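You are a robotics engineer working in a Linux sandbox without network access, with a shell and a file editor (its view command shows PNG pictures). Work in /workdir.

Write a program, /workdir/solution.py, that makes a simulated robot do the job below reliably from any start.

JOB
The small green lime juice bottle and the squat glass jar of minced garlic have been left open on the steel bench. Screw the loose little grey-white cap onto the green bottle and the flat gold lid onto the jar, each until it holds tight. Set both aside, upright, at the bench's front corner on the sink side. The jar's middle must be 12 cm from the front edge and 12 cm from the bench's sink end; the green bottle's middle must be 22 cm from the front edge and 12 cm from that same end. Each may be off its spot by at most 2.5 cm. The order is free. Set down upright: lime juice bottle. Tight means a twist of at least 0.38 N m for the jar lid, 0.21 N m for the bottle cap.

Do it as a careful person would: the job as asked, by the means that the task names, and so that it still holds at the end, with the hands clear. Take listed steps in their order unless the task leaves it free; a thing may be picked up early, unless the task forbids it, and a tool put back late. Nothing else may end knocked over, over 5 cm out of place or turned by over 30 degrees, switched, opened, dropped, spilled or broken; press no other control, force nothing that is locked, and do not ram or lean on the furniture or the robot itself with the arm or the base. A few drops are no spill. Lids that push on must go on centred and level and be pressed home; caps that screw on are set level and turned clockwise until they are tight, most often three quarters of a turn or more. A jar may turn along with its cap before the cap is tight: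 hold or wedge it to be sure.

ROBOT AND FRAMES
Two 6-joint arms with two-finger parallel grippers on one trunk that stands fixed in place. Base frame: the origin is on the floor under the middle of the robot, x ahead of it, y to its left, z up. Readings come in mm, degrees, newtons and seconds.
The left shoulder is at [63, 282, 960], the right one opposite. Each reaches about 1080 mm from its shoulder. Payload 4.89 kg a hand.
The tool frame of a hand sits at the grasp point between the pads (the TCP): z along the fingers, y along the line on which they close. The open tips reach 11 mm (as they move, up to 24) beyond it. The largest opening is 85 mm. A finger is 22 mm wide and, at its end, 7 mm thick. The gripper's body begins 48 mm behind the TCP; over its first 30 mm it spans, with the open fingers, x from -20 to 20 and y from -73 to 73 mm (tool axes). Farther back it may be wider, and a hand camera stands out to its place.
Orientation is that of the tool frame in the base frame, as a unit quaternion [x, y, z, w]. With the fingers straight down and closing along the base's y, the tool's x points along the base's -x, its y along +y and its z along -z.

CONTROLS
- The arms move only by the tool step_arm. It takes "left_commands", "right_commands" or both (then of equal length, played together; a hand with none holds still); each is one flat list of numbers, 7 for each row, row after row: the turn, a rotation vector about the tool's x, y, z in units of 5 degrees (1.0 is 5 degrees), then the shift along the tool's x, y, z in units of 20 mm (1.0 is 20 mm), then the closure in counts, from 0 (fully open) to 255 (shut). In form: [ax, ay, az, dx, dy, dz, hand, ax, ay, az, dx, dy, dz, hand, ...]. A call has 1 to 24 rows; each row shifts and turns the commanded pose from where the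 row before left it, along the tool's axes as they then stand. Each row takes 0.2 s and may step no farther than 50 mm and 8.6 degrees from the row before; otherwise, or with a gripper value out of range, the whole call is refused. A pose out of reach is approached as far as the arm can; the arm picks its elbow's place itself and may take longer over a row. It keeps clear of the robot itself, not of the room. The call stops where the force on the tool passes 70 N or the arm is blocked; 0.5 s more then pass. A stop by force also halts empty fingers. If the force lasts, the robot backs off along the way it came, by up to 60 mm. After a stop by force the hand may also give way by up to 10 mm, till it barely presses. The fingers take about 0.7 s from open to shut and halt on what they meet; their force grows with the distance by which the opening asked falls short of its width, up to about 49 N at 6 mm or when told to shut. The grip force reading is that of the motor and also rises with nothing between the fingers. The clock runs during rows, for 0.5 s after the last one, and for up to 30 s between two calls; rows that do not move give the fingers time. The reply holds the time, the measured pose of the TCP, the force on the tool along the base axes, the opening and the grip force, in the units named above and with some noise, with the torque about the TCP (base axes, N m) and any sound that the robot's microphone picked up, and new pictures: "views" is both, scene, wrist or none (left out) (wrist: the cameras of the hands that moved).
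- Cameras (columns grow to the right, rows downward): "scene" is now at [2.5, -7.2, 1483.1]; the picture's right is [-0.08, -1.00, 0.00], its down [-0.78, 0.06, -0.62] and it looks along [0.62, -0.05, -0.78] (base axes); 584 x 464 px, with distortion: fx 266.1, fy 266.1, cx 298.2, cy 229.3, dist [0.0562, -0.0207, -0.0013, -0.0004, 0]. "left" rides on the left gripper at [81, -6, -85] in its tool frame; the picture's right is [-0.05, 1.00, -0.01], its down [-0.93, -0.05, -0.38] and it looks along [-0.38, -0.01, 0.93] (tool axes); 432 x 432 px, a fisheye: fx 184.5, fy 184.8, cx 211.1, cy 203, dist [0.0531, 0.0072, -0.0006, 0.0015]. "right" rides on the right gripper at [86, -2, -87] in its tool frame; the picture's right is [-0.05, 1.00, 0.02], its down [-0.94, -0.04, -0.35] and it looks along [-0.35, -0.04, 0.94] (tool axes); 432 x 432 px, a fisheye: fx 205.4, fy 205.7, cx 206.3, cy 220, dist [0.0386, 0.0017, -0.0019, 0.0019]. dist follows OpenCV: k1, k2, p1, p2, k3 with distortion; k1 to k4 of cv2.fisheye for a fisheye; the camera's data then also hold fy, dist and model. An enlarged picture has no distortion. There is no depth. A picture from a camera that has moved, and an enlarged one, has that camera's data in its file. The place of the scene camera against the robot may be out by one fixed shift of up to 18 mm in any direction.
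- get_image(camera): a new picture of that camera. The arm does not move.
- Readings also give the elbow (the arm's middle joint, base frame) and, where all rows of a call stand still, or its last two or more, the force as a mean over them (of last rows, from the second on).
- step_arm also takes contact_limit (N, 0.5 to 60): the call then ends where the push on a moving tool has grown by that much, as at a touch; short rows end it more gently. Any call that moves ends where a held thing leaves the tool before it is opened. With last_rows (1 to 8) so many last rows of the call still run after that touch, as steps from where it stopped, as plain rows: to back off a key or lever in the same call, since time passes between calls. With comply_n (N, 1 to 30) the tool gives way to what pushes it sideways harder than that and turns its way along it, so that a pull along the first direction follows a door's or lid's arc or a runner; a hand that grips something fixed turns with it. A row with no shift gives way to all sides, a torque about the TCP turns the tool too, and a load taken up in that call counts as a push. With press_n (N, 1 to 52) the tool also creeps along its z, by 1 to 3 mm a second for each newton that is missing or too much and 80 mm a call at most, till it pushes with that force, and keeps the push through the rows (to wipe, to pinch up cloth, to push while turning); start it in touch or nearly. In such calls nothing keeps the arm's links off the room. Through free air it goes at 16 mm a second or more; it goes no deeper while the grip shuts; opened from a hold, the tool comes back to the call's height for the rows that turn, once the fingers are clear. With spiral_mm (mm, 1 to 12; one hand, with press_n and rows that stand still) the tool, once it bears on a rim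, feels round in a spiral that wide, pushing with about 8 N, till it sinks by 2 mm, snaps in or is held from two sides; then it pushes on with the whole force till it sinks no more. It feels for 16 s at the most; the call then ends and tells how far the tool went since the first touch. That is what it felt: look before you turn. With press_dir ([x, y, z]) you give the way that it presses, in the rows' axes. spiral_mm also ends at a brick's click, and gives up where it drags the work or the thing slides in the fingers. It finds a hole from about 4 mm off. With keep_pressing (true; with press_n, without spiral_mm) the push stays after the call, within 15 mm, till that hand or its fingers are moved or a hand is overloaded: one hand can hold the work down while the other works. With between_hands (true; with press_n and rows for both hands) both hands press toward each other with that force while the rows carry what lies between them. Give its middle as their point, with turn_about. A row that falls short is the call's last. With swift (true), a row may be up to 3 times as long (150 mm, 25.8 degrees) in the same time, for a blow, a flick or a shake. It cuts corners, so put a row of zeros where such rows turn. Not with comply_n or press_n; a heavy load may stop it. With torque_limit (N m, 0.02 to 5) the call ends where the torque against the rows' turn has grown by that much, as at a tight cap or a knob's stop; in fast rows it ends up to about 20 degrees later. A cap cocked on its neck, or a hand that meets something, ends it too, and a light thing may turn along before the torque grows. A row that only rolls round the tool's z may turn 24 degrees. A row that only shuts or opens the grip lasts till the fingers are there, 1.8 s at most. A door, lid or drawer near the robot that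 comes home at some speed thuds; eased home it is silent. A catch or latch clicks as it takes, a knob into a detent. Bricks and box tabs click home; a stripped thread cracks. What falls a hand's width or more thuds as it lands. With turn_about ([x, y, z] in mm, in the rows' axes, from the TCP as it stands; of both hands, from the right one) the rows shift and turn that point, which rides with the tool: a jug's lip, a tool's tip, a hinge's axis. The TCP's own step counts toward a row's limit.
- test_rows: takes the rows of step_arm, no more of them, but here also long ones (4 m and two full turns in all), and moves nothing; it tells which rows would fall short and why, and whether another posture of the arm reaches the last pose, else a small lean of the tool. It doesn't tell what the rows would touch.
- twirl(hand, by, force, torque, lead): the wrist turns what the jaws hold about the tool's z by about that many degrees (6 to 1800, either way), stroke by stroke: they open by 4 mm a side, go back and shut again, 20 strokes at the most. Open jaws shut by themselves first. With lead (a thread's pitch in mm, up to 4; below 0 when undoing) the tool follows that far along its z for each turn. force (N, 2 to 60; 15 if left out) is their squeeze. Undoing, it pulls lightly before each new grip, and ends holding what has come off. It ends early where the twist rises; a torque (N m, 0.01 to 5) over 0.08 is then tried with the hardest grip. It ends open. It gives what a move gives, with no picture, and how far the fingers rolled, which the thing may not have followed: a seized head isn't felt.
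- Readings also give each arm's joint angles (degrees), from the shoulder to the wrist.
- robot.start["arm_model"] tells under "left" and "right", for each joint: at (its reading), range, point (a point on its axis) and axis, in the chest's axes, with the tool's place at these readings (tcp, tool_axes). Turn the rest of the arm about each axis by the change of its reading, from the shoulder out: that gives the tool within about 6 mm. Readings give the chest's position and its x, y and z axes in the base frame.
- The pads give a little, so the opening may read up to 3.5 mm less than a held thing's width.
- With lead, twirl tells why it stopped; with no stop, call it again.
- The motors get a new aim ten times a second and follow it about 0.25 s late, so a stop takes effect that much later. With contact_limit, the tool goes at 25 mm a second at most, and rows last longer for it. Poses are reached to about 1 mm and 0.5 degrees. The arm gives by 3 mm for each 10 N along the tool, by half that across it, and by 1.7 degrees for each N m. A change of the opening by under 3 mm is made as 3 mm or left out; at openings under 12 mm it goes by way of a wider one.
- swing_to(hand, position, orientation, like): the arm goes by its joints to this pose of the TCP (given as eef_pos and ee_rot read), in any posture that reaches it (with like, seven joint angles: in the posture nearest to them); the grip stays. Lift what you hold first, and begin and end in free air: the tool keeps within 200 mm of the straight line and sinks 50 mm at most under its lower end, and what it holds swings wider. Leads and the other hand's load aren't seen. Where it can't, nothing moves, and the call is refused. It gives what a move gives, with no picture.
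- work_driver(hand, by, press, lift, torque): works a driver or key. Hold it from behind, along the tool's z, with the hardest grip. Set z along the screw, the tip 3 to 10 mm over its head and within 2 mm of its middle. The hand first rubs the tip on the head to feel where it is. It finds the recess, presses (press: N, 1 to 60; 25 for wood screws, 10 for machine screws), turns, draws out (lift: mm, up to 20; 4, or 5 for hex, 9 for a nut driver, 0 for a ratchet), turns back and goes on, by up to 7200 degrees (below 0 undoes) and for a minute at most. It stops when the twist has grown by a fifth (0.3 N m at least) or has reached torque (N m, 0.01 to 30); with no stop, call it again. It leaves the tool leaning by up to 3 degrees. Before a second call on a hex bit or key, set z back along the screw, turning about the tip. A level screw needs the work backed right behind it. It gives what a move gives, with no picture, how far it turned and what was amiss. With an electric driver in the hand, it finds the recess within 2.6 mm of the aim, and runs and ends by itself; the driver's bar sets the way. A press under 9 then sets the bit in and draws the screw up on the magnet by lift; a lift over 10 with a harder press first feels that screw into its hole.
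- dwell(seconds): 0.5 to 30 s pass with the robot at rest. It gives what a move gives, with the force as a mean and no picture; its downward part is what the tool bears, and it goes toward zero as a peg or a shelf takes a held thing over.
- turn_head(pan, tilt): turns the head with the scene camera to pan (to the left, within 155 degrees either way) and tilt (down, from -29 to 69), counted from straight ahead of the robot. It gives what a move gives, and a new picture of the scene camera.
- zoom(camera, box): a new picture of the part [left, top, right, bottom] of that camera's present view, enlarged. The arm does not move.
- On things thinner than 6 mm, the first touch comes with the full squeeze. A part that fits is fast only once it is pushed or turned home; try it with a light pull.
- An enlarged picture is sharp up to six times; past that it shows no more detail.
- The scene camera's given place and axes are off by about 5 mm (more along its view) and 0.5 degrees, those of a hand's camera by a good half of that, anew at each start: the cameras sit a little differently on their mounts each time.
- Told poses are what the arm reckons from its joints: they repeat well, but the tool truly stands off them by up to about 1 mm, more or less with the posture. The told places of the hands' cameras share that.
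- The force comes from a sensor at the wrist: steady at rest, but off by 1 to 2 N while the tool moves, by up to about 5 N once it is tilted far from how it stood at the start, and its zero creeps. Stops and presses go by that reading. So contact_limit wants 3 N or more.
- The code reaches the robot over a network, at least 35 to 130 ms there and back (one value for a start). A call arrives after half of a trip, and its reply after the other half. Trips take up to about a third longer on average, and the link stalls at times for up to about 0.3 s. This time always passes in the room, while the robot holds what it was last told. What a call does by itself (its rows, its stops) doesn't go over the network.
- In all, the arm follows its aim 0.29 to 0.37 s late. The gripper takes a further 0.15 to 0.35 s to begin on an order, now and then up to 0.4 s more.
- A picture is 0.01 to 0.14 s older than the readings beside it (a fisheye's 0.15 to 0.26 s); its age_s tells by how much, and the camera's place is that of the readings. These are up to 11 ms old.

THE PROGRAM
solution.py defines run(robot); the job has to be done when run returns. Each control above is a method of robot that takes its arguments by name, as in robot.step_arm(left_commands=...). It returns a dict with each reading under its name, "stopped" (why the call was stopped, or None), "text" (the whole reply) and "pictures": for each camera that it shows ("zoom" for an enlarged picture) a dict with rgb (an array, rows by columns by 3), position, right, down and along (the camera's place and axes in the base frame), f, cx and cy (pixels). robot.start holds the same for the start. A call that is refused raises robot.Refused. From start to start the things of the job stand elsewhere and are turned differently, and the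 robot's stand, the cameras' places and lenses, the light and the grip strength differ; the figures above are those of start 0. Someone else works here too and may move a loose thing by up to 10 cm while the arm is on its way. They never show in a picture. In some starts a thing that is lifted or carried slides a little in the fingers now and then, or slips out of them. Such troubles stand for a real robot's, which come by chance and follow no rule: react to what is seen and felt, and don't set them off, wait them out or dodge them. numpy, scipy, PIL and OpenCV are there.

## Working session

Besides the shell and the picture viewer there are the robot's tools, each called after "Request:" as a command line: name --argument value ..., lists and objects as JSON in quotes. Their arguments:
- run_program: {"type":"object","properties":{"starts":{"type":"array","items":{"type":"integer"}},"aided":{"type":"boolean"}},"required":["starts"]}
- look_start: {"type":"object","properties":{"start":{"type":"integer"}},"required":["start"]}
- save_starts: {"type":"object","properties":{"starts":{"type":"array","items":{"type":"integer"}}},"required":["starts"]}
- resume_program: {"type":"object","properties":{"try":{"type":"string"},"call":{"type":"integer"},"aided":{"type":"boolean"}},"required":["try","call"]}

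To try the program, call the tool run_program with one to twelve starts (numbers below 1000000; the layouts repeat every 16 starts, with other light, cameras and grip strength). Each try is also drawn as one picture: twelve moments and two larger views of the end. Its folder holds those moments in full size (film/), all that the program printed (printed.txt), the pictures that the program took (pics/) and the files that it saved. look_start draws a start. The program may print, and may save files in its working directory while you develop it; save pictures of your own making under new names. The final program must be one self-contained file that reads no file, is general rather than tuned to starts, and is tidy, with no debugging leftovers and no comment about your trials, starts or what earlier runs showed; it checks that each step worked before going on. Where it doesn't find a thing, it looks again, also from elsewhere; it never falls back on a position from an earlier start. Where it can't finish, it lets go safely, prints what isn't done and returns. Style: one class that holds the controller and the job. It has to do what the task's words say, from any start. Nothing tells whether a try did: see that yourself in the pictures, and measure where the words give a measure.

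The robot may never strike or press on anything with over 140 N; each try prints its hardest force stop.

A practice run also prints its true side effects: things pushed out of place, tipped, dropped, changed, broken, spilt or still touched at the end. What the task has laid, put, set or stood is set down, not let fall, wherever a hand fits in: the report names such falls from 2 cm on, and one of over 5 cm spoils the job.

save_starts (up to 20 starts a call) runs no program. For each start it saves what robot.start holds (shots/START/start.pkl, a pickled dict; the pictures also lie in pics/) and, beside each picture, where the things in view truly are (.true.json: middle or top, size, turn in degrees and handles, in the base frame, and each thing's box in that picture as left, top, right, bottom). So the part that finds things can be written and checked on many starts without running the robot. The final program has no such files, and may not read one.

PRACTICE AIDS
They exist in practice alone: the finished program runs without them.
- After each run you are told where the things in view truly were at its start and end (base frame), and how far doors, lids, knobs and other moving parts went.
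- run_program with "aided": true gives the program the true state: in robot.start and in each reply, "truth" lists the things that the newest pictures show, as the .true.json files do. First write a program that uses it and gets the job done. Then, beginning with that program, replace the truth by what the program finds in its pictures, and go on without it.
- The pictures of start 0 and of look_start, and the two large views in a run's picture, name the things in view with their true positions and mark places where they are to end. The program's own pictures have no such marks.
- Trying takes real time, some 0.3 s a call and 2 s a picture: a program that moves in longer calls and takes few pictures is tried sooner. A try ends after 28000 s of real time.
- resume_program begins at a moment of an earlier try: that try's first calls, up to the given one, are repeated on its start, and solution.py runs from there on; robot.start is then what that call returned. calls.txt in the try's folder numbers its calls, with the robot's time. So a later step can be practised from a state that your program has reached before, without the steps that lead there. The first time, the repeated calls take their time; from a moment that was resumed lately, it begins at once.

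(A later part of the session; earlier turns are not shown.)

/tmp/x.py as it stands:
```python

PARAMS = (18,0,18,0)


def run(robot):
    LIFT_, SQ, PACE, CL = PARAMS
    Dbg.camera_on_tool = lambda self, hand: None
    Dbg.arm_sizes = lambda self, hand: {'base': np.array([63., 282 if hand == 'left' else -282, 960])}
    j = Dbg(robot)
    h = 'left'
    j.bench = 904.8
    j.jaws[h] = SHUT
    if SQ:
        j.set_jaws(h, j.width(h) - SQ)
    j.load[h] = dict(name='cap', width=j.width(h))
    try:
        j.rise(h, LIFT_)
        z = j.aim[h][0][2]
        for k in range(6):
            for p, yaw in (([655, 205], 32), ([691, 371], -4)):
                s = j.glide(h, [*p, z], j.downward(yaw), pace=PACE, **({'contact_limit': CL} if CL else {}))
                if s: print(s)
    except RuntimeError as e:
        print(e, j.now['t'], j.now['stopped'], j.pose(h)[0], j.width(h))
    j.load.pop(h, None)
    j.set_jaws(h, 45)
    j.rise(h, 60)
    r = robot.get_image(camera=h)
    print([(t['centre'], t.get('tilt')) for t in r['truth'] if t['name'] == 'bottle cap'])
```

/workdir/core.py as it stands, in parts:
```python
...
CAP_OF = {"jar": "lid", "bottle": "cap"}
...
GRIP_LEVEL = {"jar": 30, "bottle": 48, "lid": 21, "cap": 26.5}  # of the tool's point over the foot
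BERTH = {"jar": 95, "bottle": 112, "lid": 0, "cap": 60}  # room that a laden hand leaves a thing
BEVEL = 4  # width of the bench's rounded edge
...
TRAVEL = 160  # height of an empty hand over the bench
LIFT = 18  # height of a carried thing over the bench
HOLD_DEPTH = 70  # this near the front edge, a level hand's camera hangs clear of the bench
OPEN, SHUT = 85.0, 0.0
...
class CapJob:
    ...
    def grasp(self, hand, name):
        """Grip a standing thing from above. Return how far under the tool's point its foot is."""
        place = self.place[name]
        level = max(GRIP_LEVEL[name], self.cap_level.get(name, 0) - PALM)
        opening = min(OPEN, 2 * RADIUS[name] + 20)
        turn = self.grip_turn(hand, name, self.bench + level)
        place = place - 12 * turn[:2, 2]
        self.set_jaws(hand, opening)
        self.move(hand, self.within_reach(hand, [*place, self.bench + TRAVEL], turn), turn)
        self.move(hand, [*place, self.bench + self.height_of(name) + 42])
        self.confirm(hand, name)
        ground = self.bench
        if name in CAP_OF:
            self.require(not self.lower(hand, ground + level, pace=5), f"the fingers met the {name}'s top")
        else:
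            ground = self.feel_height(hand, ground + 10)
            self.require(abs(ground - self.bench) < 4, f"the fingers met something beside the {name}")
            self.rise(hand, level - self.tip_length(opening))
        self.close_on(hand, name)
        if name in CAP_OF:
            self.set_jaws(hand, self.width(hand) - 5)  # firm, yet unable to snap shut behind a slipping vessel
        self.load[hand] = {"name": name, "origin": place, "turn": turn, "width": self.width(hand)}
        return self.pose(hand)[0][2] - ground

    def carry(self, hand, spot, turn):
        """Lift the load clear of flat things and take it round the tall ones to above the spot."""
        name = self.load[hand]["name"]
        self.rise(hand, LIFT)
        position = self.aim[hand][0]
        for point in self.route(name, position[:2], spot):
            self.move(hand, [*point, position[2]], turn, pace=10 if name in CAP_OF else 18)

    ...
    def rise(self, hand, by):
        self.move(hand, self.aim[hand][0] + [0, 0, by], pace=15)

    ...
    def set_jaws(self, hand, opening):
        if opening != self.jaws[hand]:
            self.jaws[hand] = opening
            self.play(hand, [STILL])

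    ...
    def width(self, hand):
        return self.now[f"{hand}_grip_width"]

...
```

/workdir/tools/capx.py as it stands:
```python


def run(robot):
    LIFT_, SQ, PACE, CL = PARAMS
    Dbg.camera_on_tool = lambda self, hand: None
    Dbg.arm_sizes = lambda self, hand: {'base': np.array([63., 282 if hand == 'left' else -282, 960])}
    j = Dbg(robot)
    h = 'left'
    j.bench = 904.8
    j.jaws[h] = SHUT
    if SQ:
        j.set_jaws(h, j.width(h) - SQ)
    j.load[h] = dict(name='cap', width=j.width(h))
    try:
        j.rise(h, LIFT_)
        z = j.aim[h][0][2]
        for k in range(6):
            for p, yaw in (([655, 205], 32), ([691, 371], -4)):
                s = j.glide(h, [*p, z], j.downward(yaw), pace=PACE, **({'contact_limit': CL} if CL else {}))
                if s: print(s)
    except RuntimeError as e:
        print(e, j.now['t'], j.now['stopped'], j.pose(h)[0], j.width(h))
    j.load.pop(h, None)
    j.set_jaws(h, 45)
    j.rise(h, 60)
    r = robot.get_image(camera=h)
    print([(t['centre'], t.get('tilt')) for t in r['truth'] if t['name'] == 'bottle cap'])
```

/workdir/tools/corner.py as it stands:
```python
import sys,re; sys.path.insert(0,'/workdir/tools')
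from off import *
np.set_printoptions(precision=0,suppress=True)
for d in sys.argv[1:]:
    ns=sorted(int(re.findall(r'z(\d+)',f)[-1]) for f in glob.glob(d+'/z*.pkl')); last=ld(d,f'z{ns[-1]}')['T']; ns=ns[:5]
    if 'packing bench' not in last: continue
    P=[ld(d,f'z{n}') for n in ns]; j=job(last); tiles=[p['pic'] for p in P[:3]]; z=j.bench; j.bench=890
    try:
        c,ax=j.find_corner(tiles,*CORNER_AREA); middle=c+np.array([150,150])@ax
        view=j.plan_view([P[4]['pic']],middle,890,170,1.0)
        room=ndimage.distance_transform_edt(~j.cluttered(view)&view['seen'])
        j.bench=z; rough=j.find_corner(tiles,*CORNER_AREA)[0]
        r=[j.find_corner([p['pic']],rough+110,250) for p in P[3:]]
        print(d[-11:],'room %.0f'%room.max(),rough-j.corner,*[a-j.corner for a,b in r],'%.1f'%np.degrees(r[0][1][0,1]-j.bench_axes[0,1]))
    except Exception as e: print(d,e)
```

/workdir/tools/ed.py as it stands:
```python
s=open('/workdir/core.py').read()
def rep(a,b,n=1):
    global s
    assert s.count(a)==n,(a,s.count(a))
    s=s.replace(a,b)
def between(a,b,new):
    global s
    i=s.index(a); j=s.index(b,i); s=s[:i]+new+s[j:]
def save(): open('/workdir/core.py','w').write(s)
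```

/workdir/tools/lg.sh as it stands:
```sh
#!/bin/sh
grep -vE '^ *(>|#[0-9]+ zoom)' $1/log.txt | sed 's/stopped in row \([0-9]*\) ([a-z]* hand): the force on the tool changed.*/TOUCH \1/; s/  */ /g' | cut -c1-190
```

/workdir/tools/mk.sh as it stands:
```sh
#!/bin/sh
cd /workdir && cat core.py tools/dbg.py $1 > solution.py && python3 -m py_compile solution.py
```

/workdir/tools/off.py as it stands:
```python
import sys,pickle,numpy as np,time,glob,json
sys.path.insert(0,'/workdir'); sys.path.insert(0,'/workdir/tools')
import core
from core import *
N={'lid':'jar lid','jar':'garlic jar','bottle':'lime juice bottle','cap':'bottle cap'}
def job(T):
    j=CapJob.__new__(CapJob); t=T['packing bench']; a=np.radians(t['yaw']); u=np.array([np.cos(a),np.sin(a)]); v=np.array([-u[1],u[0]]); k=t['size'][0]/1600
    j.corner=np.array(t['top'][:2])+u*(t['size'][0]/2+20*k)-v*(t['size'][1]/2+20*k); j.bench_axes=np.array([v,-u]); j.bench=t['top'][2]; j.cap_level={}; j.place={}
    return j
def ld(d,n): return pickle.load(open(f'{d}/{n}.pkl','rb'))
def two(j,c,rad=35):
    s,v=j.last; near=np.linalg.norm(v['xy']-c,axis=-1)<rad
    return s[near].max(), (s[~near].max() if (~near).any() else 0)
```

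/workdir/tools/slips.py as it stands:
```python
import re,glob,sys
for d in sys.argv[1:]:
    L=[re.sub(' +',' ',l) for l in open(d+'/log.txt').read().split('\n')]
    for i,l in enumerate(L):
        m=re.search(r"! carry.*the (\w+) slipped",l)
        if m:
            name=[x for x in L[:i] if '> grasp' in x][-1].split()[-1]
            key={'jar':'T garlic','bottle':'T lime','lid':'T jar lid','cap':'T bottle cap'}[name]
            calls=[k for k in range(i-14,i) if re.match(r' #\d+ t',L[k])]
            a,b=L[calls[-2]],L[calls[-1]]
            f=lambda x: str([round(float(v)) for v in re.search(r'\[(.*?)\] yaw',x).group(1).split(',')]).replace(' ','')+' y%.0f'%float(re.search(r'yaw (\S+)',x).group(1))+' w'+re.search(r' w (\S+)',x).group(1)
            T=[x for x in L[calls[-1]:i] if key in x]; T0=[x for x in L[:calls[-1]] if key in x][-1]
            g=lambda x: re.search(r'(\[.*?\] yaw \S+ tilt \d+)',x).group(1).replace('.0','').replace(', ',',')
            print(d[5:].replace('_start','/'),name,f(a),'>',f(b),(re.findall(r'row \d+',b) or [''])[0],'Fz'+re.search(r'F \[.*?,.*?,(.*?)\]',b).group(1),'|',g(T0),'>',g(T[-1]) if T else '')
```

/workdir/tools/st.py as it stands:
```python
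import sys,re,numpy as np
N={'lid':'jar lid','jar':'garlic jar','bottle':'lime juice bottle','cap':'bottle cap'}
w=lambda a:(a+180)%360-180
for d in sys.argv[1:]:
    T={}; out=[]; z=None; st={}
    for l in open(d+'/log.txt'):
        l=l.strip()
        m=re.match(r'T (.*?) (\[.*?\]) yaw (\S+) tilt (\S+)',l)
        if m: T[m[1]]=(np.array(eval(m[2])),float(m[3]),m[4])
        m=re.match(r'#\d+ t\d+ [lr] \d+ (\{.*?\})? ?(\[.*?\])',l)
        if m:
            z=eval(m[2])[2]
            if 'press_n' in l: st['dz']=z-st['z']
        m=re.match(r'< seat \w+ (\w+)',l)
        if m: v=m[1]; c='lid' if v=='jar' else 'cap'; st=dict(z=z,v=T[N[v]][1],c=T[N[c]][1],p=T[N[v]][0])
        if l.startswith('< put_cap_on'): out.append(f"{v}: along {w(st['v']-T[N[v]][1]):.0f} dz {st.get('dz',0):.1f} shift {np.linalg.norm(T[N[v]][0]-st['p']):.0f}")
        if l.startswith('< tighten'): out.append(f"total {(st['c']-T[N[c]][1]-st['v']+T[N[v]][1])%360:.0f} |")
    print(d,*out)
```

```bash
cd /workdir && cat > tools/mkx.sh <<'EOF'
#!/bin/sh
cd /workdir; (echo; echo "PARAMS = $1"; cat tools/capx.py) > /tmp/x.py; tools/mk.sh /tmp/x.py
EOF
chmod +x tools/mkx.sh; tools/lg.sh runs/027_start47 | grep -E "#|bottle cap"; tools/mkx.sh "(30,0,18,0)"
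```

```text
 T bottle cap [691.0, 371.0, 916.0] yaw -136.0 tilt 0 [905.0, 926.0] [25.0, 25.0, 21.0]
 #1 t297 l 2 [690.7, 371.2, 949.2] yaw -4.2 F [0.3, 0.2, -0.4] M [-0.02, 0.04, -0.03] w 25.2 
 T bottle cap [691.0, 371.0, 933.0] yaw -136.0 tilt 0 [922.0, 944.0] 
 #2 t298 l 10 [667.1, 263.0, 948.7] yaw 19.1 F [-0.2, 0.2, -0.1] M [-0.02, -0.02, -0.03] w 0.0 stopped in row 7 (left hand): the held thing left the tool; the commanded pose is now the 
 T bottle cap [670.0, 288.0, 916.0] yaw -121.0 tilt 1 [905.0, 927.0] 
 #3 t300 l 1 [667.1, 262.5, 948.8] yaw 19.1 F [-0.3, 0.2, 0.1] M [-0.01, -0.04, -0.01] w 45.6 
 T bottle cap [666.0, 297.0, 916.0] yaw -121.0 tilt 0 [905.0, 926.0] 
 #4 t302 l 5 [667.1, 262.6, 1008.6] yaw 19.1 F [-0.2, 0.3, -0.3] M [-0.04, -0.04, -0.03] w 45.6 
```

Request:
resume_program --try "026_start47" --call 162 --aided true

```text
start 47: the program ran to its end; ended at 307 s after 7 calls; force stops 0; side effects: none; picture: runs/028_start47/film.png
truly, at the start (base frame, mm): lime juice bottle middle [591.0, 149.0, 945.0], turned -124.0 degrees; garlic jar middle [617.0, -89.0, 928.0], turned -45.0 degrees; packing bench top [956.0, 399.0, 905.0], turned -86.0 degrees
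truly, at the end (base frame, mm): lime juice bottle middle [591.0, 149.0, 945.0], turned -124.0 degrees; garlic jar middle [699.0, -323.0, 928.0], turned -106.0 degrees; packing bench top [956.0, 399.0, 905.0], turned -86.0 degrees; bottle cap middle [686.0, 332.0, 916.0], turned -131.0 degrees; mouldy strawberry middle [908.0, 421.0, 922.0], turned -151.0 degrees; strawberry middle [882.0, 480.0, 924.0], turned 34.0 degrees; strawberry middle [934.0, 399.0, 924.0], turned 32.0 degrees; returned clamshell lid middle [925.0, 447.0, 972.0], turned to -0.0 degrees (shut 0.0, open 150.0); returned clamshell middle [925.0, 447.0, 930.0], turned -57.0 degrees; strawberry middle [915.0, 492.0, 924.0], turned -148.0 degrees; strawberry middle [969.0, 414.0, 923.0], turned -145.0 degrees; strawberry middle [943.0, 465.0, 924.0], turned 33.0 degrees; stirring paddle middle [876.0, 1.0, 909.0], turned -92.0 degrees; colander middle [1043.0, 192.0, 967.0], turned -61.0 degrees; jar lid middle [699.0, -323.0, 949.0], turned 90.0 degrees; strawberry middle [1104.0, 359.0, 923.0], turned 17.0 degrees
truly, parts that move: returned clamshell lid turns from 0 (shut) to 150 (open) degrees: -0 at the start, -0 to -0 on the way, -0 at the end; empty clamshell lid turns from 0 (shut) to 150 (open) degrees: -0 at the start, -0 to -0 on the way, -0 at the end; top supply cabinet drawer slides from 0 (shut) to 475 (open) mm: 0 at the start, 0 to 0 on the way, 0 at the end
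the cap slipped out of the fingers 303.8 stopped in row 6 (left hand): the held thing left the tool; the commanded pose is now the measured one [672.7 282.9 961.4] 0.0
[([686.0, 332.0, 916.0], 0)]
```

```bash
cd /workdir && tools/lg.sh runs/028_start47 | grep -E "#|bottle cap"; tools/mkx.sh "(30,6,10,0)"
```

```text
 T bottle cap [691.0, 371.0, 916.0] yaw -136.0 tilt 0 [905.0, 926.0] [25.0, 25.0, 21.0]
 #1 t297 l 3 [690.6, 371.2, 961.4] yaw -4.2 F [-0.3, 0.3, -0.4] M [-0.06, -0.04, -0.02] w 25.2 
 T bottle cap [691.0, 371.0, 946.0] yaw -136.0 tilt 0 [935.0, 956.0] 
 #2 t300 l 10 [654.8, 205.0, 961.4] yaw 31.9 F [-0.8, 0.2, 0.0] M [-0.05, -0.11, -0.03] w 25.2 
 T bottle cap [655.0, 205.0, 945.0] yaw -100.0 tilt 0 [935.0, 956.0] 
 #3 t302 l 10 [691.2, 370.9, 961.4] yaw -4.2 F [-0.3, -0.1, 0.0] M [0.0, -0.03, -0.01] w 25.2 
 T bottle cap [691.0, 371.0, 945.0] yaw -136.0 tilt 0 [935.0, 956.0] 
 #4 t304 l 10 [672.7, 282.9, 961.4] yaw 15.1 F [0.1, 0.6, 0.0] M [-0.05, 0.02, -0.02] w 0.0 stopped in row 6 (left hand): the held thing left the tool; the commanded pose is now the 
 T bottle cap [686.0, 332.0, 916.0] yaw -131.0 tilt 0 [905.0, 926.0] 
 #5 t305 l 1 [672.7, 282.5, 961.6] yaw 15.1 F [-0.2, 0.7, 0.1] M [-0.08, -0.01, -0.01] w 45.6 
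 #6 t307 l 5 [673.0, 282.8, 1021.2] yaw 15.1 F [0.2, 0.2, -0.4] M [-0.01, 0.01, -0.02] w 45.6 
```

Request:
resume_program --try "026_start47" --call 162 --aided true

```text
start 47: the program ran to its end; ended at 310 s after 8 calls; force stops 0; side effects: none; picture: runs/029_start47/film.png
truly, at the start (base frame, mm): lime juice bottle middle [591.0, 149.0, 945.0], turned -124.0 degrees; garlic jar middle [617.0, -89.0, 928.0], turned -45.0 degrees; packing bench top [956.0, 399.0, 905.0], turned -86.0 degrees
truly, at the end (base frame, mm): lime juice bottle middle [591.0, 149.0, 945.0], turned -124.0 degrees; garlic jar middle [699.0, -323.0, 928.0], turned -106.0 degrees; packing bench top [956.0, 399.0, 905.0], turned -86.0 degrees; bottle cap middle [685.0, 361.0, 916.0], turned -134.0 degrees; mouldy strawberry middle [908.0, 421.0, 922.0], turned -151.0 degrees; strawberry middle [882.0, 480.0, 924.0], turned 34.0 degrees; returned clamshell lid middle [925.0, 447.0, 972.0], turned to -0.0 degrees (shut 0.0, open 150.0); strawberry middle [934.0, 399.0, 924.0], turned 32.0 degrees; returned clamshell middle [925.0, 447.0, 930.0], turned -57.0 degrees; strawberry middle [915.0, 492.0, 924.0], turned -148.0 degrees; strawberry middle [943.0, 465.0, 924.0], turned 33.0 degrees; strawberry middle [969.0, 414.0, 923.0], turned -145.0 degrees; stirring paddle middle [876.0, 1.0, 909.0], turned -92.0 degrees; colander middle [1043.0, 192.0, 967.0], turned -61.0 degrees; jar lid middle [699.0, -323.0, 949.0], turned 90.0 degrees; empty clamshell lid middle [925.0, 677.0, 972.0], turned to -0.0 degrees (shut 0.0, open 150.0)
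truly, parts that move: returned clamshell lid turns from 0 (shut) to 150 (open) degrees: -0 at the start, -0 to -0 on the way, -0 at the end; empty clamshell lid turns from 0 (shut) to 150 (open) degrees: -0 at the start, -0 to -0 on the way, -0 at the end; top supply cabinet drawer slides from 0 (shut) to 475 (open) mm: 0 at the start, 0 to 0 on the way, 0 at the end
the cap slipped out of the fingers 307.0 stopped in row 5 (left hand): the held thing left the tool; the commanded pose is now the measured one [682.2 332.3 961.8] 18.7
[([685.0, 361.0, 916.0], 0)]
```

```bash
cd /workdir && tools/lg.sh runs/029_start47 | grep -E "#|bottle cap"
```

```text
 T bottle cap [691.0, 371.0, 916.0] yaw -136.0 tilt 0 [905.0, 926.0] [25.0, 25.0, 21.0]
 #1 t296 l 1 [690.7, 371.1, 931.5] yaw -4.2 F [-0.5, 0.5, 0.2] M [-0.07, -0.07, -0.02] w 25.2 
 #2 t298 l 3 [690.6, 371.2, 961.6] yaw -4.2 F [-0.3, 0.5, -0.3] M [-0.07, -0.04, -0.03] w 25.2 
 T bottle cap [691.0, 371.0, 946.0] yaw -136.0 tilt 0 [935.0, 956.0] 
 #3 t302 l 17 [655.1, 205.2, 960.7] yaw 31.9 F [-0.3, 0.2, 0.1] M [-0.02, -0.05, 0.01] w 25.2 
 T bottle cap [655.0, 205.0, 945.0] yaw -100.0 tilt 0 [934.0, 956.0] 
 #4 t306 l 17 [690.8, 371.2, 961.8] yaw -4.0 F [0.2, -0.1, -0.1] M [0.03, 0.02, -0.03] w 25.2 
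 T bottle cap [691.0, 371.0, 946.0] yaw -136.0 tilt 0 [935.0, 957.0] 
 #5 t307 l 17 [682.2, 332.3, 961.8] yaw 4.5 F [-0.3, 0.3, 0.2] M [-0.05, -0.03, 0.0] w 18.7 stopped in row 5 (left hand): the held thing left the tool; the commanded pose is now the 
 T bottle cap [685.0, 361.0, 916.0] yaw -134.0 tilt 0 [905.0, 926.0] 
 #6 t308 l 1 [682.3, 332.2, 961.7] yaw 4.5 F [-0.3, 0.6, 0.1] M [-0.08, -0.04, -0.01] w 44.9 
 #7 t310 l 5 [682.3, 332.1, 1021.7] yaw 4.5 F [0.3, 0.6, -0.4] M [-0.07, 0.03, -0.02] w 44.9 
```

```bash
cd /workdir && PYTHONPATH=tools python3 - <<'EOF'
from ed import *
rep('''LIFT = 18  # height of a carried thing over the bench
''','')
rep('''BERTH = {''','''LIFT = {"jar": 18, "bottle": 18, "lid": 18, "cap": 30}  # low, yet the fingers cannot jam on what slips out
BERTH = {''')
rep("self.rise(hand, LIFT)","self.rise(hand, LIFT[name])")
rep("pace=10 if name in CAP_OF else 18)","pace=10)")
rep('''        if name in CAP_OF:
            self.set_jaws(hand, self.width(hand) - 5)  # firm, yet unable to snap shut behind a slipping vessel
''','''        self.set_jaws(hand, self.width(hand) - 5.5)  # firm, yet unable to snap shut behind a slipping thing
''')
save()
EOF
tools/mk.sh
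```

```text
(no output)
```

Request:
run_program --starts '[47]' --aided true

```text
start 47: the program ran to its end; ended at 495 s after 308 calls; force stops 0; side effects: none; picture: runs/030_start47/film.png
truly, at the start (base frame, mm): lime juice bottle middle [591.0, 149.0, 945.0], turned -124.0 degrees; garlic jar middle [617.0, -89.0, 928.0], turned -45.0 degrees; packing bench top [956.0, 399.0, 905.0], turned -86.0 degrees
truly, at the end (base frame, mm): lime juice bottle middle [798.0, -316.0, 945.0], turned -108.0 degrees; garlic jar middle [701.0, -323.0, 928.0], turned -105.0 degrees; packing bench top [956.0, 399.0, 905.0], turned -86.0 degrees; jar lid middle [701.0, -323.0, 949.0], turned 88.0 degrees
truly, parts that move: top supply cabinet drawer slides from 0 (shut) to 475 (open) mm: 0 at the start, 0 to 0 on the way, 0 at the end; second supply cabinet drawer slides from 0 (shut) to 475 (open) mm: 0 at the start, 0 to 0 on the way, 0 at the end; returned clamshell lid turns from 0 (shut) to 150 (open) degrees: -0 at the start, -0 to -0 on the way, -0 at the end; empty clamshell lid turns from 0 (shut) to 150 (open) degrees: -0 at the start, -0 to -0 on the way, -0 at the end
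Both are closed tight and set aside.
calls 308 t 494.5 cpu 23 ['jar probes 1', 'jar twist 0.80/5', 'bottle probes 1', 'bottle twist 0.44/11'] {'jar': [701.2, -322.08], 'bottle': [800.94, -314.89]}
```

Request:
run_program --starts '[52,53,54,55,56,57,58,59,60,61,62,63]' --aided true

```text
start 52: the program ran to its end; ended at 622 s after 354 calls; force stops 0; side effects: none; picture: runs/031_start52/film.png
truly, at the start (base frame, mm): lime juice bottle middle [650.0, 270.0, 946.0], turned -173.0 degrees; garlic jar middle [584.0, 86.0, 927.0], turned 70.0 degrees; packing bench top [905.0, 356.0, 904.0], turned -89.0 degrees; bottle cap middle [620.0, 338.0, 915.0], turned -136.0 degrees; jar lid middle [623.0, -99.0, 909.0], turned -102.0 degrees; returned clamshell lid middle [835.0, 412.0, 969.0], turned to -0.0 degrees (shut 0.0, open 150.0); mouldy strawberry middle [815.0, 388.0, 921.0], turned -157.0 degrees; strawberry middle [796.0, 450.0, 923.0], turned 27.0 degrees; strawberry middle [838.0, 363.0, 923.0], turned 26.0 degrees
truly, at the end (base frame, mm): lime juice bottle middle [707.0, -349.0, 946.0], turned -75.0 degrees; garlic jar middle [606.0, -350.0, 927.0], turned -9.0 degrees; packing bench top [905.0, 356.0, 904.0], turned -89.0 degrees; jar lid middle [606.0, -350.0, 949.0], turned 24.0 degrees; bottle cap middle [707.0, -349.0, 988.0], turned 176.0 degrees
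truly, parts that move: returned clamshell lid turns from 0 (shut) to 150 (open) degrees: -0 at the start, -0 to -0 on the way, -0 at the end; top supply cabinet drawer slides from 0 (shut) to 475 (open) mm: 0 at the start, 0 to 0 on the way, 0 at the end; second supply cabinet drawer slides from 0 (shut) to 475 (open) mm: 0 at the start, 0 to 0 on the way, 0 at the end; empty clamshell lid turns from 0 (shut) to 150 (open) degrees: -0 at the start, -0 to -0 on the way, -0 at the end
Trouble: the cap slid in the fingers
Both are closed tight and set aside.
calls 354 t 622.1 cpu 22 ['jar probes 1', 'jar twist 0.76/5', 'bottle probes 1', 'bottle twist 0.36/3'] {'jar': [606.55, -350.74], 'bottle': [706.53, -348.99]}

start 53: the program ran to its end; ended at 556 s after 340 calls; force stops 0; side effects: none; picture: runs/031_start53/film.png
truly, at the start (base frame, mm): lime juice bottle middle [677.0, 192.0, 908.0], turned -44.0 degrees; garlic jar middle [520.0, -19.0, 890.0], turned -65.0 degrees; packing bench top [899.0, 297.0, 867.0], turned -89.0 degrees; bottle cap middle [629.0, 288.0, 878.0], turned -30.0 degrees; jar lid middle [638.0, -137.0, 872.0], turned -101.0 degrees; stirring paddle middle [741.0, -45.0, 871.0], turned -93.0 degrees; returned clamshell lid middle [849.0, 350.0, 931.0], turned to -0.0 degrees (shut 0.0, open 150.0); strawberry middle [807.0, 383.0, 885.0], turned 33.0 degrees
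truly, at the end (base frame, mm): lime juice bottle middle [707.0, -378.0, 908.0], turned -31.0 degrees; garlic jar middle [610.0, -379.0, 890.0], turned -141.0 degrees; packing bench top [899.0, 297.0, 867.0], turned -89.0 degrees; jar lid middle [610.0, -379.0, 911.0], turned 72.0 degrees; bottle cap middle [707.0, -378.0, 949.0], turned 165.0 degrees
truly, parts that move: returned clamshell lid turns from 0 (shut) to 150 (open) degrees: -0 at the start, -0 to -0 on the way, -0 at the end; top supply cabinet drawer slides from 0 (shut) to 460 (open) mm: 0 at the start, 0 to 0 on the way, 0 at the end; second supply cabinet drawer slides from 0 (shut) to 460 (open) mm: 0 at the start, 0 to 0 on the way, 0 at the end; empty clamshell lid turns from 0 (shut) to 150 (open) degrees: -0 at the start, -0 to -0 on the way, -0 at the end
Trouble: the fingers felt nothing
Both are closed tight and set aside.
calls 340 t 555.6 cpu 22 ['jar probes 5', 'jar probes 2', 'jar twist 0.65/5', 'bottle probes 1', 'bottle twist 0.38/3'] {'jar': [608.29, -378.41], 'bottle': [708.28, -377.1]}

start 54: the program ran to its end; ended at 554 s after 331 calls; force stops 0; side effects: none; picture: runs/031_start54/film.png
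truly, at the start (base frame, mm): lime juice bottle middle [748.0, 367.0, 971.0], turned 105.0 degrees; garlic jar middle [745.0, 246.0, 952.0], turned 161.0 degrees; packing bench top [944.0, 442.0, 927.0], turned -84.0 degrees
truly, at the end (base frame, mm): lime juice bottle middle [801.0, -302.0, 971.0], turned 76.0 degrees; garlic jar middle [700.0, -313.0, 952.0], turned 81.0 degrees; packing bench top [944.0, 442.0, 927.0], turned -84.0 degrees; jar lid middle [700.0, -313.0, 975.0], turned 134.0 degrees
truly, parts that move: top supply cabinet drawer slides from 0 (shut) to 489 (open) mm: 0 at the start, 0 to 0 on the way, 0 at the end; second supply cabinet drawer slides from 0 (shut) to 489 (open) mm: 0 at the start, 0 to 0 on the way, 0 at the end; returned clamshell lid turns from 0 (shut) to 150 (open) degrees: -0 at the start, -0 to -0 on the way, -0 at the end; empty clamshell lid turns from 0 (shut) to 150 (open) degrees: -0 at the start, -0 to -0 on the way, -0 at the end
Both are closed tight and set aside.
calls 331 t 554.1 cpu 20 ['jar probes 3', 'jar twist 0.62/4', 'bottle probes 2', 'bottle twist 0.41/5'] {'jar': [700.95, -312.92], 'bottle': [800.33, -301.81]}

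start 55: the program ran to its end; ended at 619 s after 355 calls; force stops 0; side effects: none; picture: runs/031_start55/film.png
truly, at the start (base frame, mm): lime juice bottle middle [600.0, 180.0, 933.0], turned 125.0 degrees; garlic jar middle [734.0, 132.0, 915.0], turned 90.0 degrees; packing bench top [973.0, 408.0, 891.0], turned -88.0 degrees
truly, at the end (base frame, mm): lime juice bottle middle [792.0, -301.0, 933.0], turned -16.0 degrees; garlic jar middle [692.0, -304.0, 915.0], turned -167.0 degrees; packing bench top [973.0, 408.0, 891.0], turned -88.0 degrees; jar lid middle [692.0, -304.0, 937.0], turned -67.0 degrees
truly, parts that move: top supply cabinet drawer slides from 0 (shut) to 475 (open) mm: 0 at the start, 0 to 0 on the way, 0 at the end; second supply cabinet drawer slides from 0 (shut) to 475 (open) mm: 0 at the start, 0 to 0 on the way, 0 at the end; returned clamshell lid turns from 0 (shut) to 150 (open) degrees: -0 at the start, -0 to -0 on the way, -0 at the end; empty clamshell lid turns from 0 (shut) to 150 (open) degrees: -0 at the start, -0 to -0 on the way, -0 at the end
Trouble: the jar slipped out of the fingers
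Trouble: the cap slid in the fingers
Both are closed tight and set aside.
calls 355 t 618.8 cpu 23 ['jar probes 1', 'jar twist 0.72/5', 'bottle probes 1', 'bottle twist 0.33/3'] {'jar': [690.81, -303.77], 'bottle': [790.75, -300.49]}

start 56: the program ran to its end; ended at 542 s after 312 calls; force stops 0; side effects: none; picture: runs/031_start56/film.png
truly, at the start (base frame, mm): lime juice bottle middle [548.0, 206.0, 953.0], turned 89.0 degrees; garlic jar middle [663.0, 156.0, 933.0], turned 49.0 degrees; packing bench top [961.0, 336.0, 909.0], turned -92.0 degrees; jar lid middle [654.0, -107.0, 914.0], turned -37.0 degrees; bottle cap middle [679.0, 333.0, 921.0], turned -82.0 degrees
truly, at the end (base frame, mm): lime juice bottle middle [726.0, -352.0, 953.0], turned 70.0 degrees; garlic jar middle [628.0, -348.0, 933.0], turned -27.0 degrees; packing bench top [961.0, 336.0, 909.0], turned -92.0 degrees; jar lid middle [628.0, -348.0, 955.0], turned 171.0 degrees; bottle cap middle [726.0, -352.0, 997.0], turned 63.0 degrees
truly, parts that move: top supply cabinet drawer slides from 0 (shut) to 475 (open) mm: 0 at the start, 0 to 0 on the way, 0 at the end; second supply cabinet drawer slides from 0 (shut) to 475 (open) mm: 0 at the start, 0 to 0 on the way, 0 at the end; returned clamshell lid turns from 0 (shut) to 150 (open) degrees: -0 at the start, -0 to -0 on the way, -0 at the end; empty clamshell lid turns from 0 (shut) to 150 (open) degrees: -0 at the start, -0 to -0 on the way, -0 at the end
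Trouble: the jar slipped out of the fingers
Both are closed tight and set aside.
calls 312 t 542.0 cpu 20 ['jar probes 1', 'jar twist 0.62/4', 'bottle probes 1', 'bottle twist 0.50/4'] {'jar': [625.88, -347.34], 'bottle': [725.78, -351.71]}

start 57: the program ran to its end; ended at 525 s after 322 calls; force stops 0; side effects: none; picture: runs/031_start57/film.png
truly, at the start (base frame, mm): lime juice bottle middle [810.0, 244.0, 964.0], turned 147.0 degrees; garlic jar middle [685.0, 189.0, 942.0], turned -174.0 degrees; packing bench top [978.0, 410.0, 918.0], turned -88.0 degrees; bottle cap middle [690.0, 411.0, 930.0], turned -106.0 degrees; jar lid middle [693.0, -64.0, 924.0], turned -140.0 degrees
truly, at the end (base frame, mm): lime juice bottle middle [790.0, -318.0, 964.0], turned 160.0 degrees; garlic jar middle [688.0, -322.0, 942.0], turned 107.0 degrees; packing bench top [978.0, 410.0, 918.0], turned -88.0 degrees; jar lid middle [688.0, -322.0, 965.0], turned 63.0 degrees
truly, parts that move: top supply cabinet drawer slides from 0 (shut) to 489 (open) mm: 0 at the start, 0 to 0 on the way, 0 at the end; second supply cabinet drawer slides from 0 (shut) to 489 (open) mm: 0 at the start, 0 to 0 on the way, 0 at the end; returned clamshell lid turns from 0 (shut) to 150 (open) degrees: -0 at the start, -0 to -0 on the way, -0 at the end; empty clamshell lid turns from 0 (shut) to 150 (open) degrees: -0 at the start, -0 to -0 on the way, -0 at the end
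Both are closed tight and set aside.
calls 322 t 524.8 cpu 20 ['jar probes 2', 'jar twist 0.75/5', 'bottle probes 1', 'bottle twist 0.44/8'] {'jar': [687.71, -322.33], 'bottle': [787.64, -318.62]}

start 58: the program ran to its end; ended at 542 s after 321 calls; force stops 0; side effects: none; picture: runs/031_start58/film.png
truly, at the start (base frame, mm): lime juice bottle middle [757.0, 385.0, 941.0], turned 136.0 degrees; garlic jar middle [757.0, 262.0, 921.0], turned -122.0 degrees; packing bench top [937.0, 461.0, 897.0], turned -85.0 degrees; bottle cap middle [666.0, 440.0, 909.0], turned -44.0 degrees
truly, at the end (base frame, mm): lime juice bottle middle [782.0, -252.0, 941.0], turned 162.0 degrees; garlic jar middle [683.0, -260.0, 921.0], turned 170.0 degrees; packing bench top [937.0, 461.0, 897.0], turned -85.0 degrees; jar lid middle [683.0, -260.0, 943.0], turned -179.0 degrees
truly, parts that move: top supply cabinet drawer slides from 0 (shut) to 475 (open) mm: 0 at the start, 0 to 0 on the way, 0 at the end; second supply cabinet drawer slides from 0 (shut) to 475 (open) mm: 0 at the start, 0 to 0 on the way, 0 at the end; returned clamshell lid turns from 0 (shut) to 150 (open) degrees: -0 at the start, -0 to -0 on the way, -0 at the end; empty clamshell lid turns from 0 (shut) to 150 (open) degrees: -0 at the start, -0 to -0 on the way, -0 at the end
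Both are closed tight and set aside.
calls 321 t 542.1 cpu 20 ['jar probes 1', 'jar twist 0.77/5', 'bottle probes 1', 'bottle twist 0.41/3'] {'jar': [682.24, -259.59], 'bottle': [781.93, -251.74]}

start 59: the program ran to its end; ended at 527 s after 321 calls; force stops 0; side effects: none; picture: runs/031_start59/film.png
truly, at the start (base frame, mm): lime juice bottle middle [860.0, 235.0, 962.0], turned -46.0 degrees; garlic jar middle [786.0, -19.0, 942.0], turned -46.0 degrees; packing bench top [1008.0, 339.0, 917.0], turned -91.0 degrees; bottle cap middle [717.0, 333.0, 929.0], turned -91.0 degrees
truly, at the end (base frame, mm): lime juice bottle middle [774.0, -378.0, 962.0], turned -114.0 degrees; garlic jar middle [675.0, -377.0, 942.0], turned 167.0 degrees; packing bench top [1008.0, 339.0, 917.0], turned -91.0 degrees; jar lid middle [675.0, -377.0, 965.0], turned 2.0 degrees; bottle cap middle [774.0, -378.0, 1007.0], turned 26.0 degrees
truly, parts that move: top supply cabinet drawer slides from 0 (shut) to 487 (open) mm: 0 at the start, 0 to 0 on the way, 0 at the end; second supply cabinet drawer slides from 0 (shut) to 487 (open) mm: 0 at the start, 0 to 0 on the way, 0 at the end; returned clamshell lid turns from 0 (shut) to 150 (open) degrees: -0 at the start, -0 to -0 on the way, -0 at the end; empty clamshell lid turns from 0 (shut) to 150 (open) degrees: -0 at the start, -0 to -0 on the way, -0 at the end
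Both are closed tight and set aside.
calls 321 t 527.2 cpu 21 ['jar probes 1', 'jar twist 0.66/4', 'bottle probes 2', 'bottle twist 0.37/3'] {'jar': [674.58, -376.72], 'bottle': [774.57, -378.03]}

start 60: the program ran to its end; ended at 579 s after 348 calls; force stops 0; side effects: none; picture: runs/031_start60/film.png
truly, at the start (base frame, mm): lime juice bottle middle [670.0, 157.0, 979.0], turned 114.0 degrees; garlic jar middle [736.0, 20.0, 962.0], turned 174.0 degrees; packing bench top [976.0, 399.0, 937.0], turned -87.0 degrees; bottle cap middle [697.0, 383.0, 948.0], turned -102.0 degrees
truly, at the end (base frame, mm): lime juice bottle middle [791.0, -339.0, 979.0], turned 12.0 degrees; garlic jar middle [691.0, -344.0, 962.0], turned 91.0 degrees; packing bench top [976.0, 399.0, 937.0], turned -87.0 degrees; jar lid middle [691.0, -344.0, 986.0], turned -14.0 degrees; bottle cap middle [791.0, -339.0, 1021.0], turned -22.0 degrees
truly, parts that move: top supply cabinet drawer slides from 0 (shut) to 490 (open) mm: 0 at the start, 0 to 0 on the way, 0 at the end; second supply cabinet drawer slides from 0 (shut) to 490 (open) mm: 0 at the start, 0 to 0 on the way, 0 at the end; returned clamshell lid turns from 0 (shut) to 150 (open) degrees: -0 at the start, -0 to -0 on the way, -0 at the end; empty clamshell lid turns from 0 (shut) to 150 (open) degrees: -0 at the start, -0 to -0 on the way, -0 at the end
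Trouble: the cap slid in the fingers
Both are closed tight and set aside.
calls 348 t 579.4 cpu 22 ['jar probes 2', 'jar twist 0.75/5', 'bottle probes 1', 'bottle twist 0.51/6'] {'jar': [691.13, -344.77], 'bottle': [790.97, -339.1]}

start 61: the program ran to its end; ended at 544 s after 332 calls; force stops 0; side effects: none; picture: runs/031_start61/film.png
truly, at the start (base frame, mm): lime juice bottle middle [600.0, 121.0, 914.0], turned 152.0 degrees; garlic jar middle [561.0, -119.0, 894.0], turned -103.0 degrees; packing bench top [983.0, 225.0, 872.0], turned -96.0 degrees; jar lid middle [670.0, -165.0, 877.0], turned -134.0 degrees
truly, at the end (base frame, mm): lime juice bottle middle [714.0, -419.0, 914.0], turned 152.0 degrees; garlic jar middle [613.0, -410.0, 894.0], turned 129.0 degrees; packing bench top [983.0, 225.0, 872.0], turned -96.0 degrees; jar lid middle [613.0, -410.0, 914.0], turned -73.0 degrees; bottle cap middle [714.0, -419.0, 955.0], turned 58.0 degrees
truly, parts that move: top supply cabinet drawer slides from 0 (shut) to 460 (open) mm: 0 at the start, 0 to 0 on the way, 0 at the end; second supply cabinet drawer slides from 0 (shut) to 460 (open) mm: 0 at the start, 0 to 0 on the way, 0 at the end; returned clamshell lid turns from 0 (shut) to 150 (open) degrees: -0 at the start, -0 to -0 on the way, -0 at the end; empty clamshell lid turns from 0 (shut) to 150 (open) degrees: -0 at the start, -0 to -0 on the way, -0 at the end
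Trouble: the fingers felt nothing
Both are closed tight and set aside.
calls 332 t 543.8 cpu 22 ['jar probes 5', 'jar probes 1', 'jar twist 0.77/5', 'bottle probes 1', 'bottle twist 0.37/3'] {'jar': [615.82, -409.63], 'bottle': [715.38, -419.0]}

start 62: the program ran to its end; ended at 504 s after 299 calls; force stops 0; side effects: none; picture: runs/031_start62/film.png
truly, at the start (base frame, mm): lime juice bottle middle [683.0, 135.0, 924.0], turned -152.0 degrees; garlic jar middle [631.0, 40.0, 904.0], turned -11.0 degrees; packing bench top [956.0, 325.0, 881.0], turned -88.0 degrees; jar lid middle [694.0, -125.0, 886.0], turned -122.0 degrees; bottle cap middle [676.0, 307.0, 892.0], turned -83.0 degrees; stirring paddle middle [815.0, -58.0, 885.0], turned -80.0 degrees
truly, at the end (base frame, mm): lime juice bottle middle [783.0, -358.0, 924.0], turned 128.0 degrees; garlic jar middle [683.0, -362.0, 904.0], turned 18.0 degrees; packing bench top [956.0, 325.0, 881.0], turned -88.0 degrees; jar lid middle [683.0, -362.0, 925.0], turned -180.0 degrees
truly, parts that move: top supply cabinet drawer slides from 0 (shut) to 462 (open) mm: 0 at the start, 0 to 0 on the way, 0 at the end; second supply cabinet drawer slides from 0 (shut) to 462 (open) mm: 0 at the start, 0 to 0 on the way, 0 at the end; returned clamshell lid turns from 0 (shut) to 150 (open) degrees: -0 at the start, -0 to -0 on the way, -0 at the end; empty clamshell lid turns from 0 (shut) to 150 (open) degrees: -0 at the start, -0 to -0 on the way, -0 at the end
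Both are closed tight and set aside.
calls 299 t 503.6 cpu 20 ['jar probes 1', 'jar twist 0.71/5', 'bottle probes 1', 'bottle twist 0.44/4'] {'jar': [682.8, -361.56], 'bottle': [782.71, -357.41]}

start 63: the program ran to its end; ended at 490 s after 296 calls; force stops 0; side effects: none; picture: runs/031_start63/film.png
truly, at the start (base frame, mm): lime juice bottle middle [591.0, 150.0, 945.0], turned -124.0 degrees; garlic jar middle [617.0, -89.0, 928.0], turned -45.0 degrees; packing bench top [956.0, 399.0, 905.0], turned -86.0 degrees; jar lid middle [715.0, -64.0, 910.0], turned -101.0 degrees; bottle cap middle [690.0, 371.0, 916.0], turned -136.0 degrees
truly, at the end (base frame, mm): lime juice bottle middle [799.0, -315.0, 945.0], turned -63.0 degrees; garlic jar middle [702.0, -323.0, 928.0], turned -103.0 degrees; packing bench top [956.0, 399.0, 905.0], turned -86.0 degrees; jar lid middle [702.0, -323.0, 949.0], turned -11.0 degrees
truly, parts that move: top supply cabinet drawer slides from 0 (shut) to 475 (open) mm: 0 at the start, 0 to 0 on the way, 0 at the end; second supply cabinet drawer slides from 0 (shut) to 475 (open) mm: 0 at the start, 0 to 0 on the way, 0 at the end; returned clamshell lid turns from 0 (shut) to 150 (open) degrees: -0 at the start, -0 to -0 on the way, -0 at the end; empty clamshell lid turns from 0 (shut) to 150 (open) degrees: -0 at the start, -0 to -0 on the way, -0 at the end
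Both are closed tight and set aside.
calls 296 t 489.8 cpu 20 ['jar probes 2', 'jar twist 0.76/5', 'bottle probes 1', 'bottle twist 0.36/3'] {'jar': [700.91, -323.38], 'bottle': [800.59, -315.32]}
```

```bash
cd /workdir && cp core.py core_v3.py; python3 tools/st.py runs/031_start*; python3 tools/slips.py runs/031_start*; python3 tools/corner.py runs/031_start*; for s in 52 55 60; do grep -E "< cap_in_hand (left|right) cap" runs/031_start$s/log.txt | cut -c1-80; done
```

```text
runs/031_start52 jar: along 2 dz -2.4 shift 0 total 269 | bottle: along 0 dz -2.3 shift 1 total 270 |
runs/031_start53 jar: along 1 dz -1.9 shift 1 total 271 | bottle: along 0 dz -2.5 shift 1 total 270 |
runs/031_start54 jar: along 9 dz -2.2 shift 1 total 271 | bottle: along 0 dz -2.5 shift 0 total 269 |
runs/031_start55 jar: along -168 dz -3.4 shift 1 total 269 | bottle: along 0 dz -2.3 shift 0 total 270 |
runs/031_start56 jar: along 0 dz -2.5 shift 0 total 270 | bottle: along 0 dz -2.5 shift 0 total 270 |
runs/031_start57 jar: along 0 dz -2.5 shift 1 total 270 | bottle: along 0 dz -2.4 shift 0 total 269 |
runs/031_start58 jar: along 0 dz -2.5 shift 2 total 270 | bottle: along 3 dz -2.4 shift 1 total 270 |
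runs/031_start59 jar: along 0 dz -2.5 shift 0 total 271 | bottle: along 0 dz -2.2 shift 0 total 270 |
runs/031_start60 jar: along 3 dz -2.6 shift 1 total 270 | bottle: along 2 dz -2.2 shift 1 total 269 |
runs/031_start61 jar: along 1 dz -1.8 shift 1 total 270 | bottle: along 0 dz -2.3 shift 0 total 271 |
runs/031_start62 jar: along 2 dz -2.0 shift 0 total 270 | bottle: along 1 dz -2.2 shift 1 total 271 |
runs/031_start63 jar: along 0 dz -2.2 shift 1 total 271 | bottle: along 0 dz -2.0 shift 1 total 270 |
031/55 jar [732,129,921] y36 w64.4 > [732,129,938] y36 w57.5 row 2 Fz 0.2 | [734,131,915] yaw -102 tilt 0 > [733,131,915] yaw -100 tilt 0
031/56 jar [590,0,958] y38 w62.4 > [602,-118,959] y25 w56.8 row 12 Fz 0.6 | [591,-1,952] yaw 9 tilt 0 > [609,-113,933] yaw 4 tilt 0
031_start52 room 125 [ 3. -4.] [-3.  0.] [ 0. -3.] -0.2
031_start53 room 104 [-32.  -4.] [-10.   3.] [-5.  5.] -0.7
031_start54 room 115 [9. 9.] [ 5. -6.] [ 4. -2.] 0.5
031_start55 room 122 [ 16. -31.] [ 3. -7.] [3. 3.] -0.0
031_start56 room 104 [-22.  -6.] [-1.  6.] [-4.  7.] -0.7
031_start57 room 106 [-11.   2.] [ 4. -5.] [12. 10.] -0.0
031_start58 room 114 [-26.   0.] [-8.  3.] [-7.  7.] -0.5
031_start59 room 177 [ -6. -12.] [ 0. -6.] [-2.  2.] 0.2
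031_start60 room 196 [-8. -8.] [ 5. -5.] [-3.  0.] 0.2
031_start61 room 100 [-16.   6.] [-4. -1.] [-0.  5.] 0.2
031_start62 room 86 [ 6. -7.] [1. 2.] [ 1. -2.] -0.0
031_start63 room 122 [ 16. -15.] [ 8. -4.] [ 6. -2.] 0.7
   < cap_in_hand left cap [ 2.05  0.09 11.7 ] place [620.86 338.52] err [-0.14, 
   < cap_in_hand left cap [ 4.22 -0.16 11.25] place [620.86 338.52] err [-30.14,
   < cap_in_hand left cap [ 1.76  0.09 11.7 ] place [621.57 338.89] err [0.57, 0
   < cap_in_hand left cap [ 2.91  0.31 12.15] place [621.57 338.89] err [-28.43,
   < cap_in_hand left cap [ 4.07 -1.39 11.4 ] place [697.28 387.74] err [0.28, -
   < cap_in_hand left cap [-0.05 -1.38 12.75] place [697.28 387.74] err [97.28, 
   < cap_in_hand left cap [ 4.66 -1.21 11.85] place [697.56 387.37] err [-0.44, 
   < cap_in_hand left cap [ 4.76 -1.43 12.  ] place [697.56 387.37] err [97.56, 
   < cap_in_hand left cap [ 4.59  2.9  10.95] place [696.77 383.64] err [-0.23, 
   < cap_in_hand left cap [ 2.29  2.68 11.4 ] place [696.77 383.64] err [26.77, 
   < cap_in_hand left cap [ 4.82  2.81 11.1 ] place [697.8  383.59] err [-0.2, 0
   < cap_in_hand left cap [ 4.87  2.82 10.8 ] place [697.8  383.59] err [26.8, 2
```

```bash
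cd /workdir && grep -n -m1 -B6 -A60 "< grasp left bottle" runs/024_start36/log.txt | grep -E "#[0-9]+ t|grasp|carry" | sed 's/  */ /g' | cut -c1-110; grep -m1 BENCH runs/024_start36/log.txt; grep -m2 "T lime" runs/024_start36/log.txt
```

```text
559- #236 t431 l 18 {'contact_limit': 4} [650.2, 268.4, 955.6] yaw -54.3 F [0.2, -0.3, 0.5] M [0.05, 0.0, 0.02
560- #237 t433 l 1 [650.2, 268.3, 956.0] yaw -54.3 F [0.1, -0.5, 0.6] M [0.07, 0.04, 0.02] w 46.8 
563- #238 t435 l 1 [650.2, 268.3, 955.9] yaw -54.3 F [0.3, -0.3, 0.2] M [0.05, 0.03, 0.01] w 47.1 
564: < grasp left bottle 52.021979534061416 place [650.36 268.31] err [0.36, -0.69]
565- > carry left
566- #239 t436 l 1 [650.1, 268.3, 964.5] yaw -54.3 F [0.5, 0.1, -1.4] M [-0.03, 0.06, 0.01] w 47.1 
569- #240 t436 l 1 [650.5, 268.4, 973.6] yaw -54.3 F [0.5, -0.1, -1.5] M [0.03, 0.05, 0.01] w 47.1 
572- #241 t437 l 1 [647.1, 259.4, 973.9] yaw -52.7 F [0.5, -0.4, -1.0] M [0.08, 0.05, 0.01] w 47.1 
575- #242 t438 l 1 [643.7, 250.5, 973.5] yaw -50.6 F [0.8, 0.0, -1.1] M [0.01, 0.1, 0.01] w 47.1 
578- #243 t439 l 1 [639.5, 240.7, 973.9] yaw -48.9 F [0.5, -0.1, -1.6] M [0.02, 0.05, 0.02] w 47.1 
581- #244 t440 l 1 [636.4, 231.8, 973.3] yaw -46.8 F [0.5, 0.3, -1.5] M [-0.03, 0.07, 0.02] w 47.1 
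584- #245 t441 l 1 [633.0, 222.8, 973.7] yaw -45.0 F [0.5, -0.2, -0.9] M [0.03, 0.05, 0.03] w 47.1 
587- #246 t441 l 1 [629.0, 213.1, 973.0] yaw -42.8 F [0.5, -0.2, -1.2] M [0.05, 0.06, 0.0] w 47.1 
590- #247 t442 l 1 [625.5, 204.4, 973.3] yaw -41.0 F [0.7, 0.1, -0.8] M [0.0, 0.07, 0.02] w 47.1 
593- #248 t443 l 1 [622.4, 194.9, 973.6] yaw -39.2 F [0.6, 0.4, -0.9] M [-0.05, 0.06, 0.01] w 47.1 
596- #249 t444 l 1 [619.1, 185.7, 973.3] yaw -37.1 F [0.6, -0.3, -0.9] M [0.06, 0.06, 0.01] w 47.1 
599- #250 t445 l 1 [615.0, 176.0, 973.4] yaw -35.2 F [0.3, 0.0, -1.3] M [0.0, 0.01, 0.01] w 47.1 
602- #251 t446 l 1 [611.8, 167.4, 974.1] yaw -33.4 F [0.4, -0.1, -1.1] M [0.03, 0.05, 0.03] w 47.1 
605- #252 t446 l 1 [608.8, 157.7, 973.8] yaw -31.3 F [0.9, 0.0, -1.2] M [0.01, 0.12, 0.01] w 47.1 
608- #253 t447 l 1 [604.4, 149.0, 974.0] yaw -29.7 F [0.5, 0.0, -1.1] M [0.01, 0.06, 0.01] w 47.1 
611- #254 t449 l 1 [601.0, 139.1, 973.6] yaw -27.7 F [0.5, -0.3, 0.0] M [0.06, 0.02, 0.02] w 44.3 
614- ! carry RuntimeError('the bottle slipped out of the fingers')
618- #255 t451 l 1 [601.0, 139.0, 973.6] yaw -27.7 F [0.6, -0.3, 0.1] M [0.05, 0.06, 0.01] w 62.0 
621- #256 t452 l 4 [600.9, 139.2, 1063.9] yaw -27.7 F [0.7, -0.2, -0.2] M [0.04, 0.07, -0.01] w 62.0 
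622- #257 t455 l 10 [428.4, 481.6, 1230.1] yaw 0.1 F [0.7, -0.4, -0.1] M [0.06, 0.07, 0.03] w 85.2 
 BENCH 903.8780204659386 [ 490.25 -474.38] [1.   0.02] [905.0, 356.0, 904.0] {'jar': array([583.51,  88.37]), 'bottle': array([654.51, 277.37]), 'lid': array([628.51, -96.63]), 'cap': array([623.51, 345.37])}
       T lime juice bottle [650.0, 271.0, 946.0] yaw -173.0 tilt 0 [904.0, 989.0] [53.0, 53.0, 85.0]
           T lime juice bottle [650.0, 270.0, 946.0] yaw -171.0 tilt 0 [904.0, 989.0] 
```

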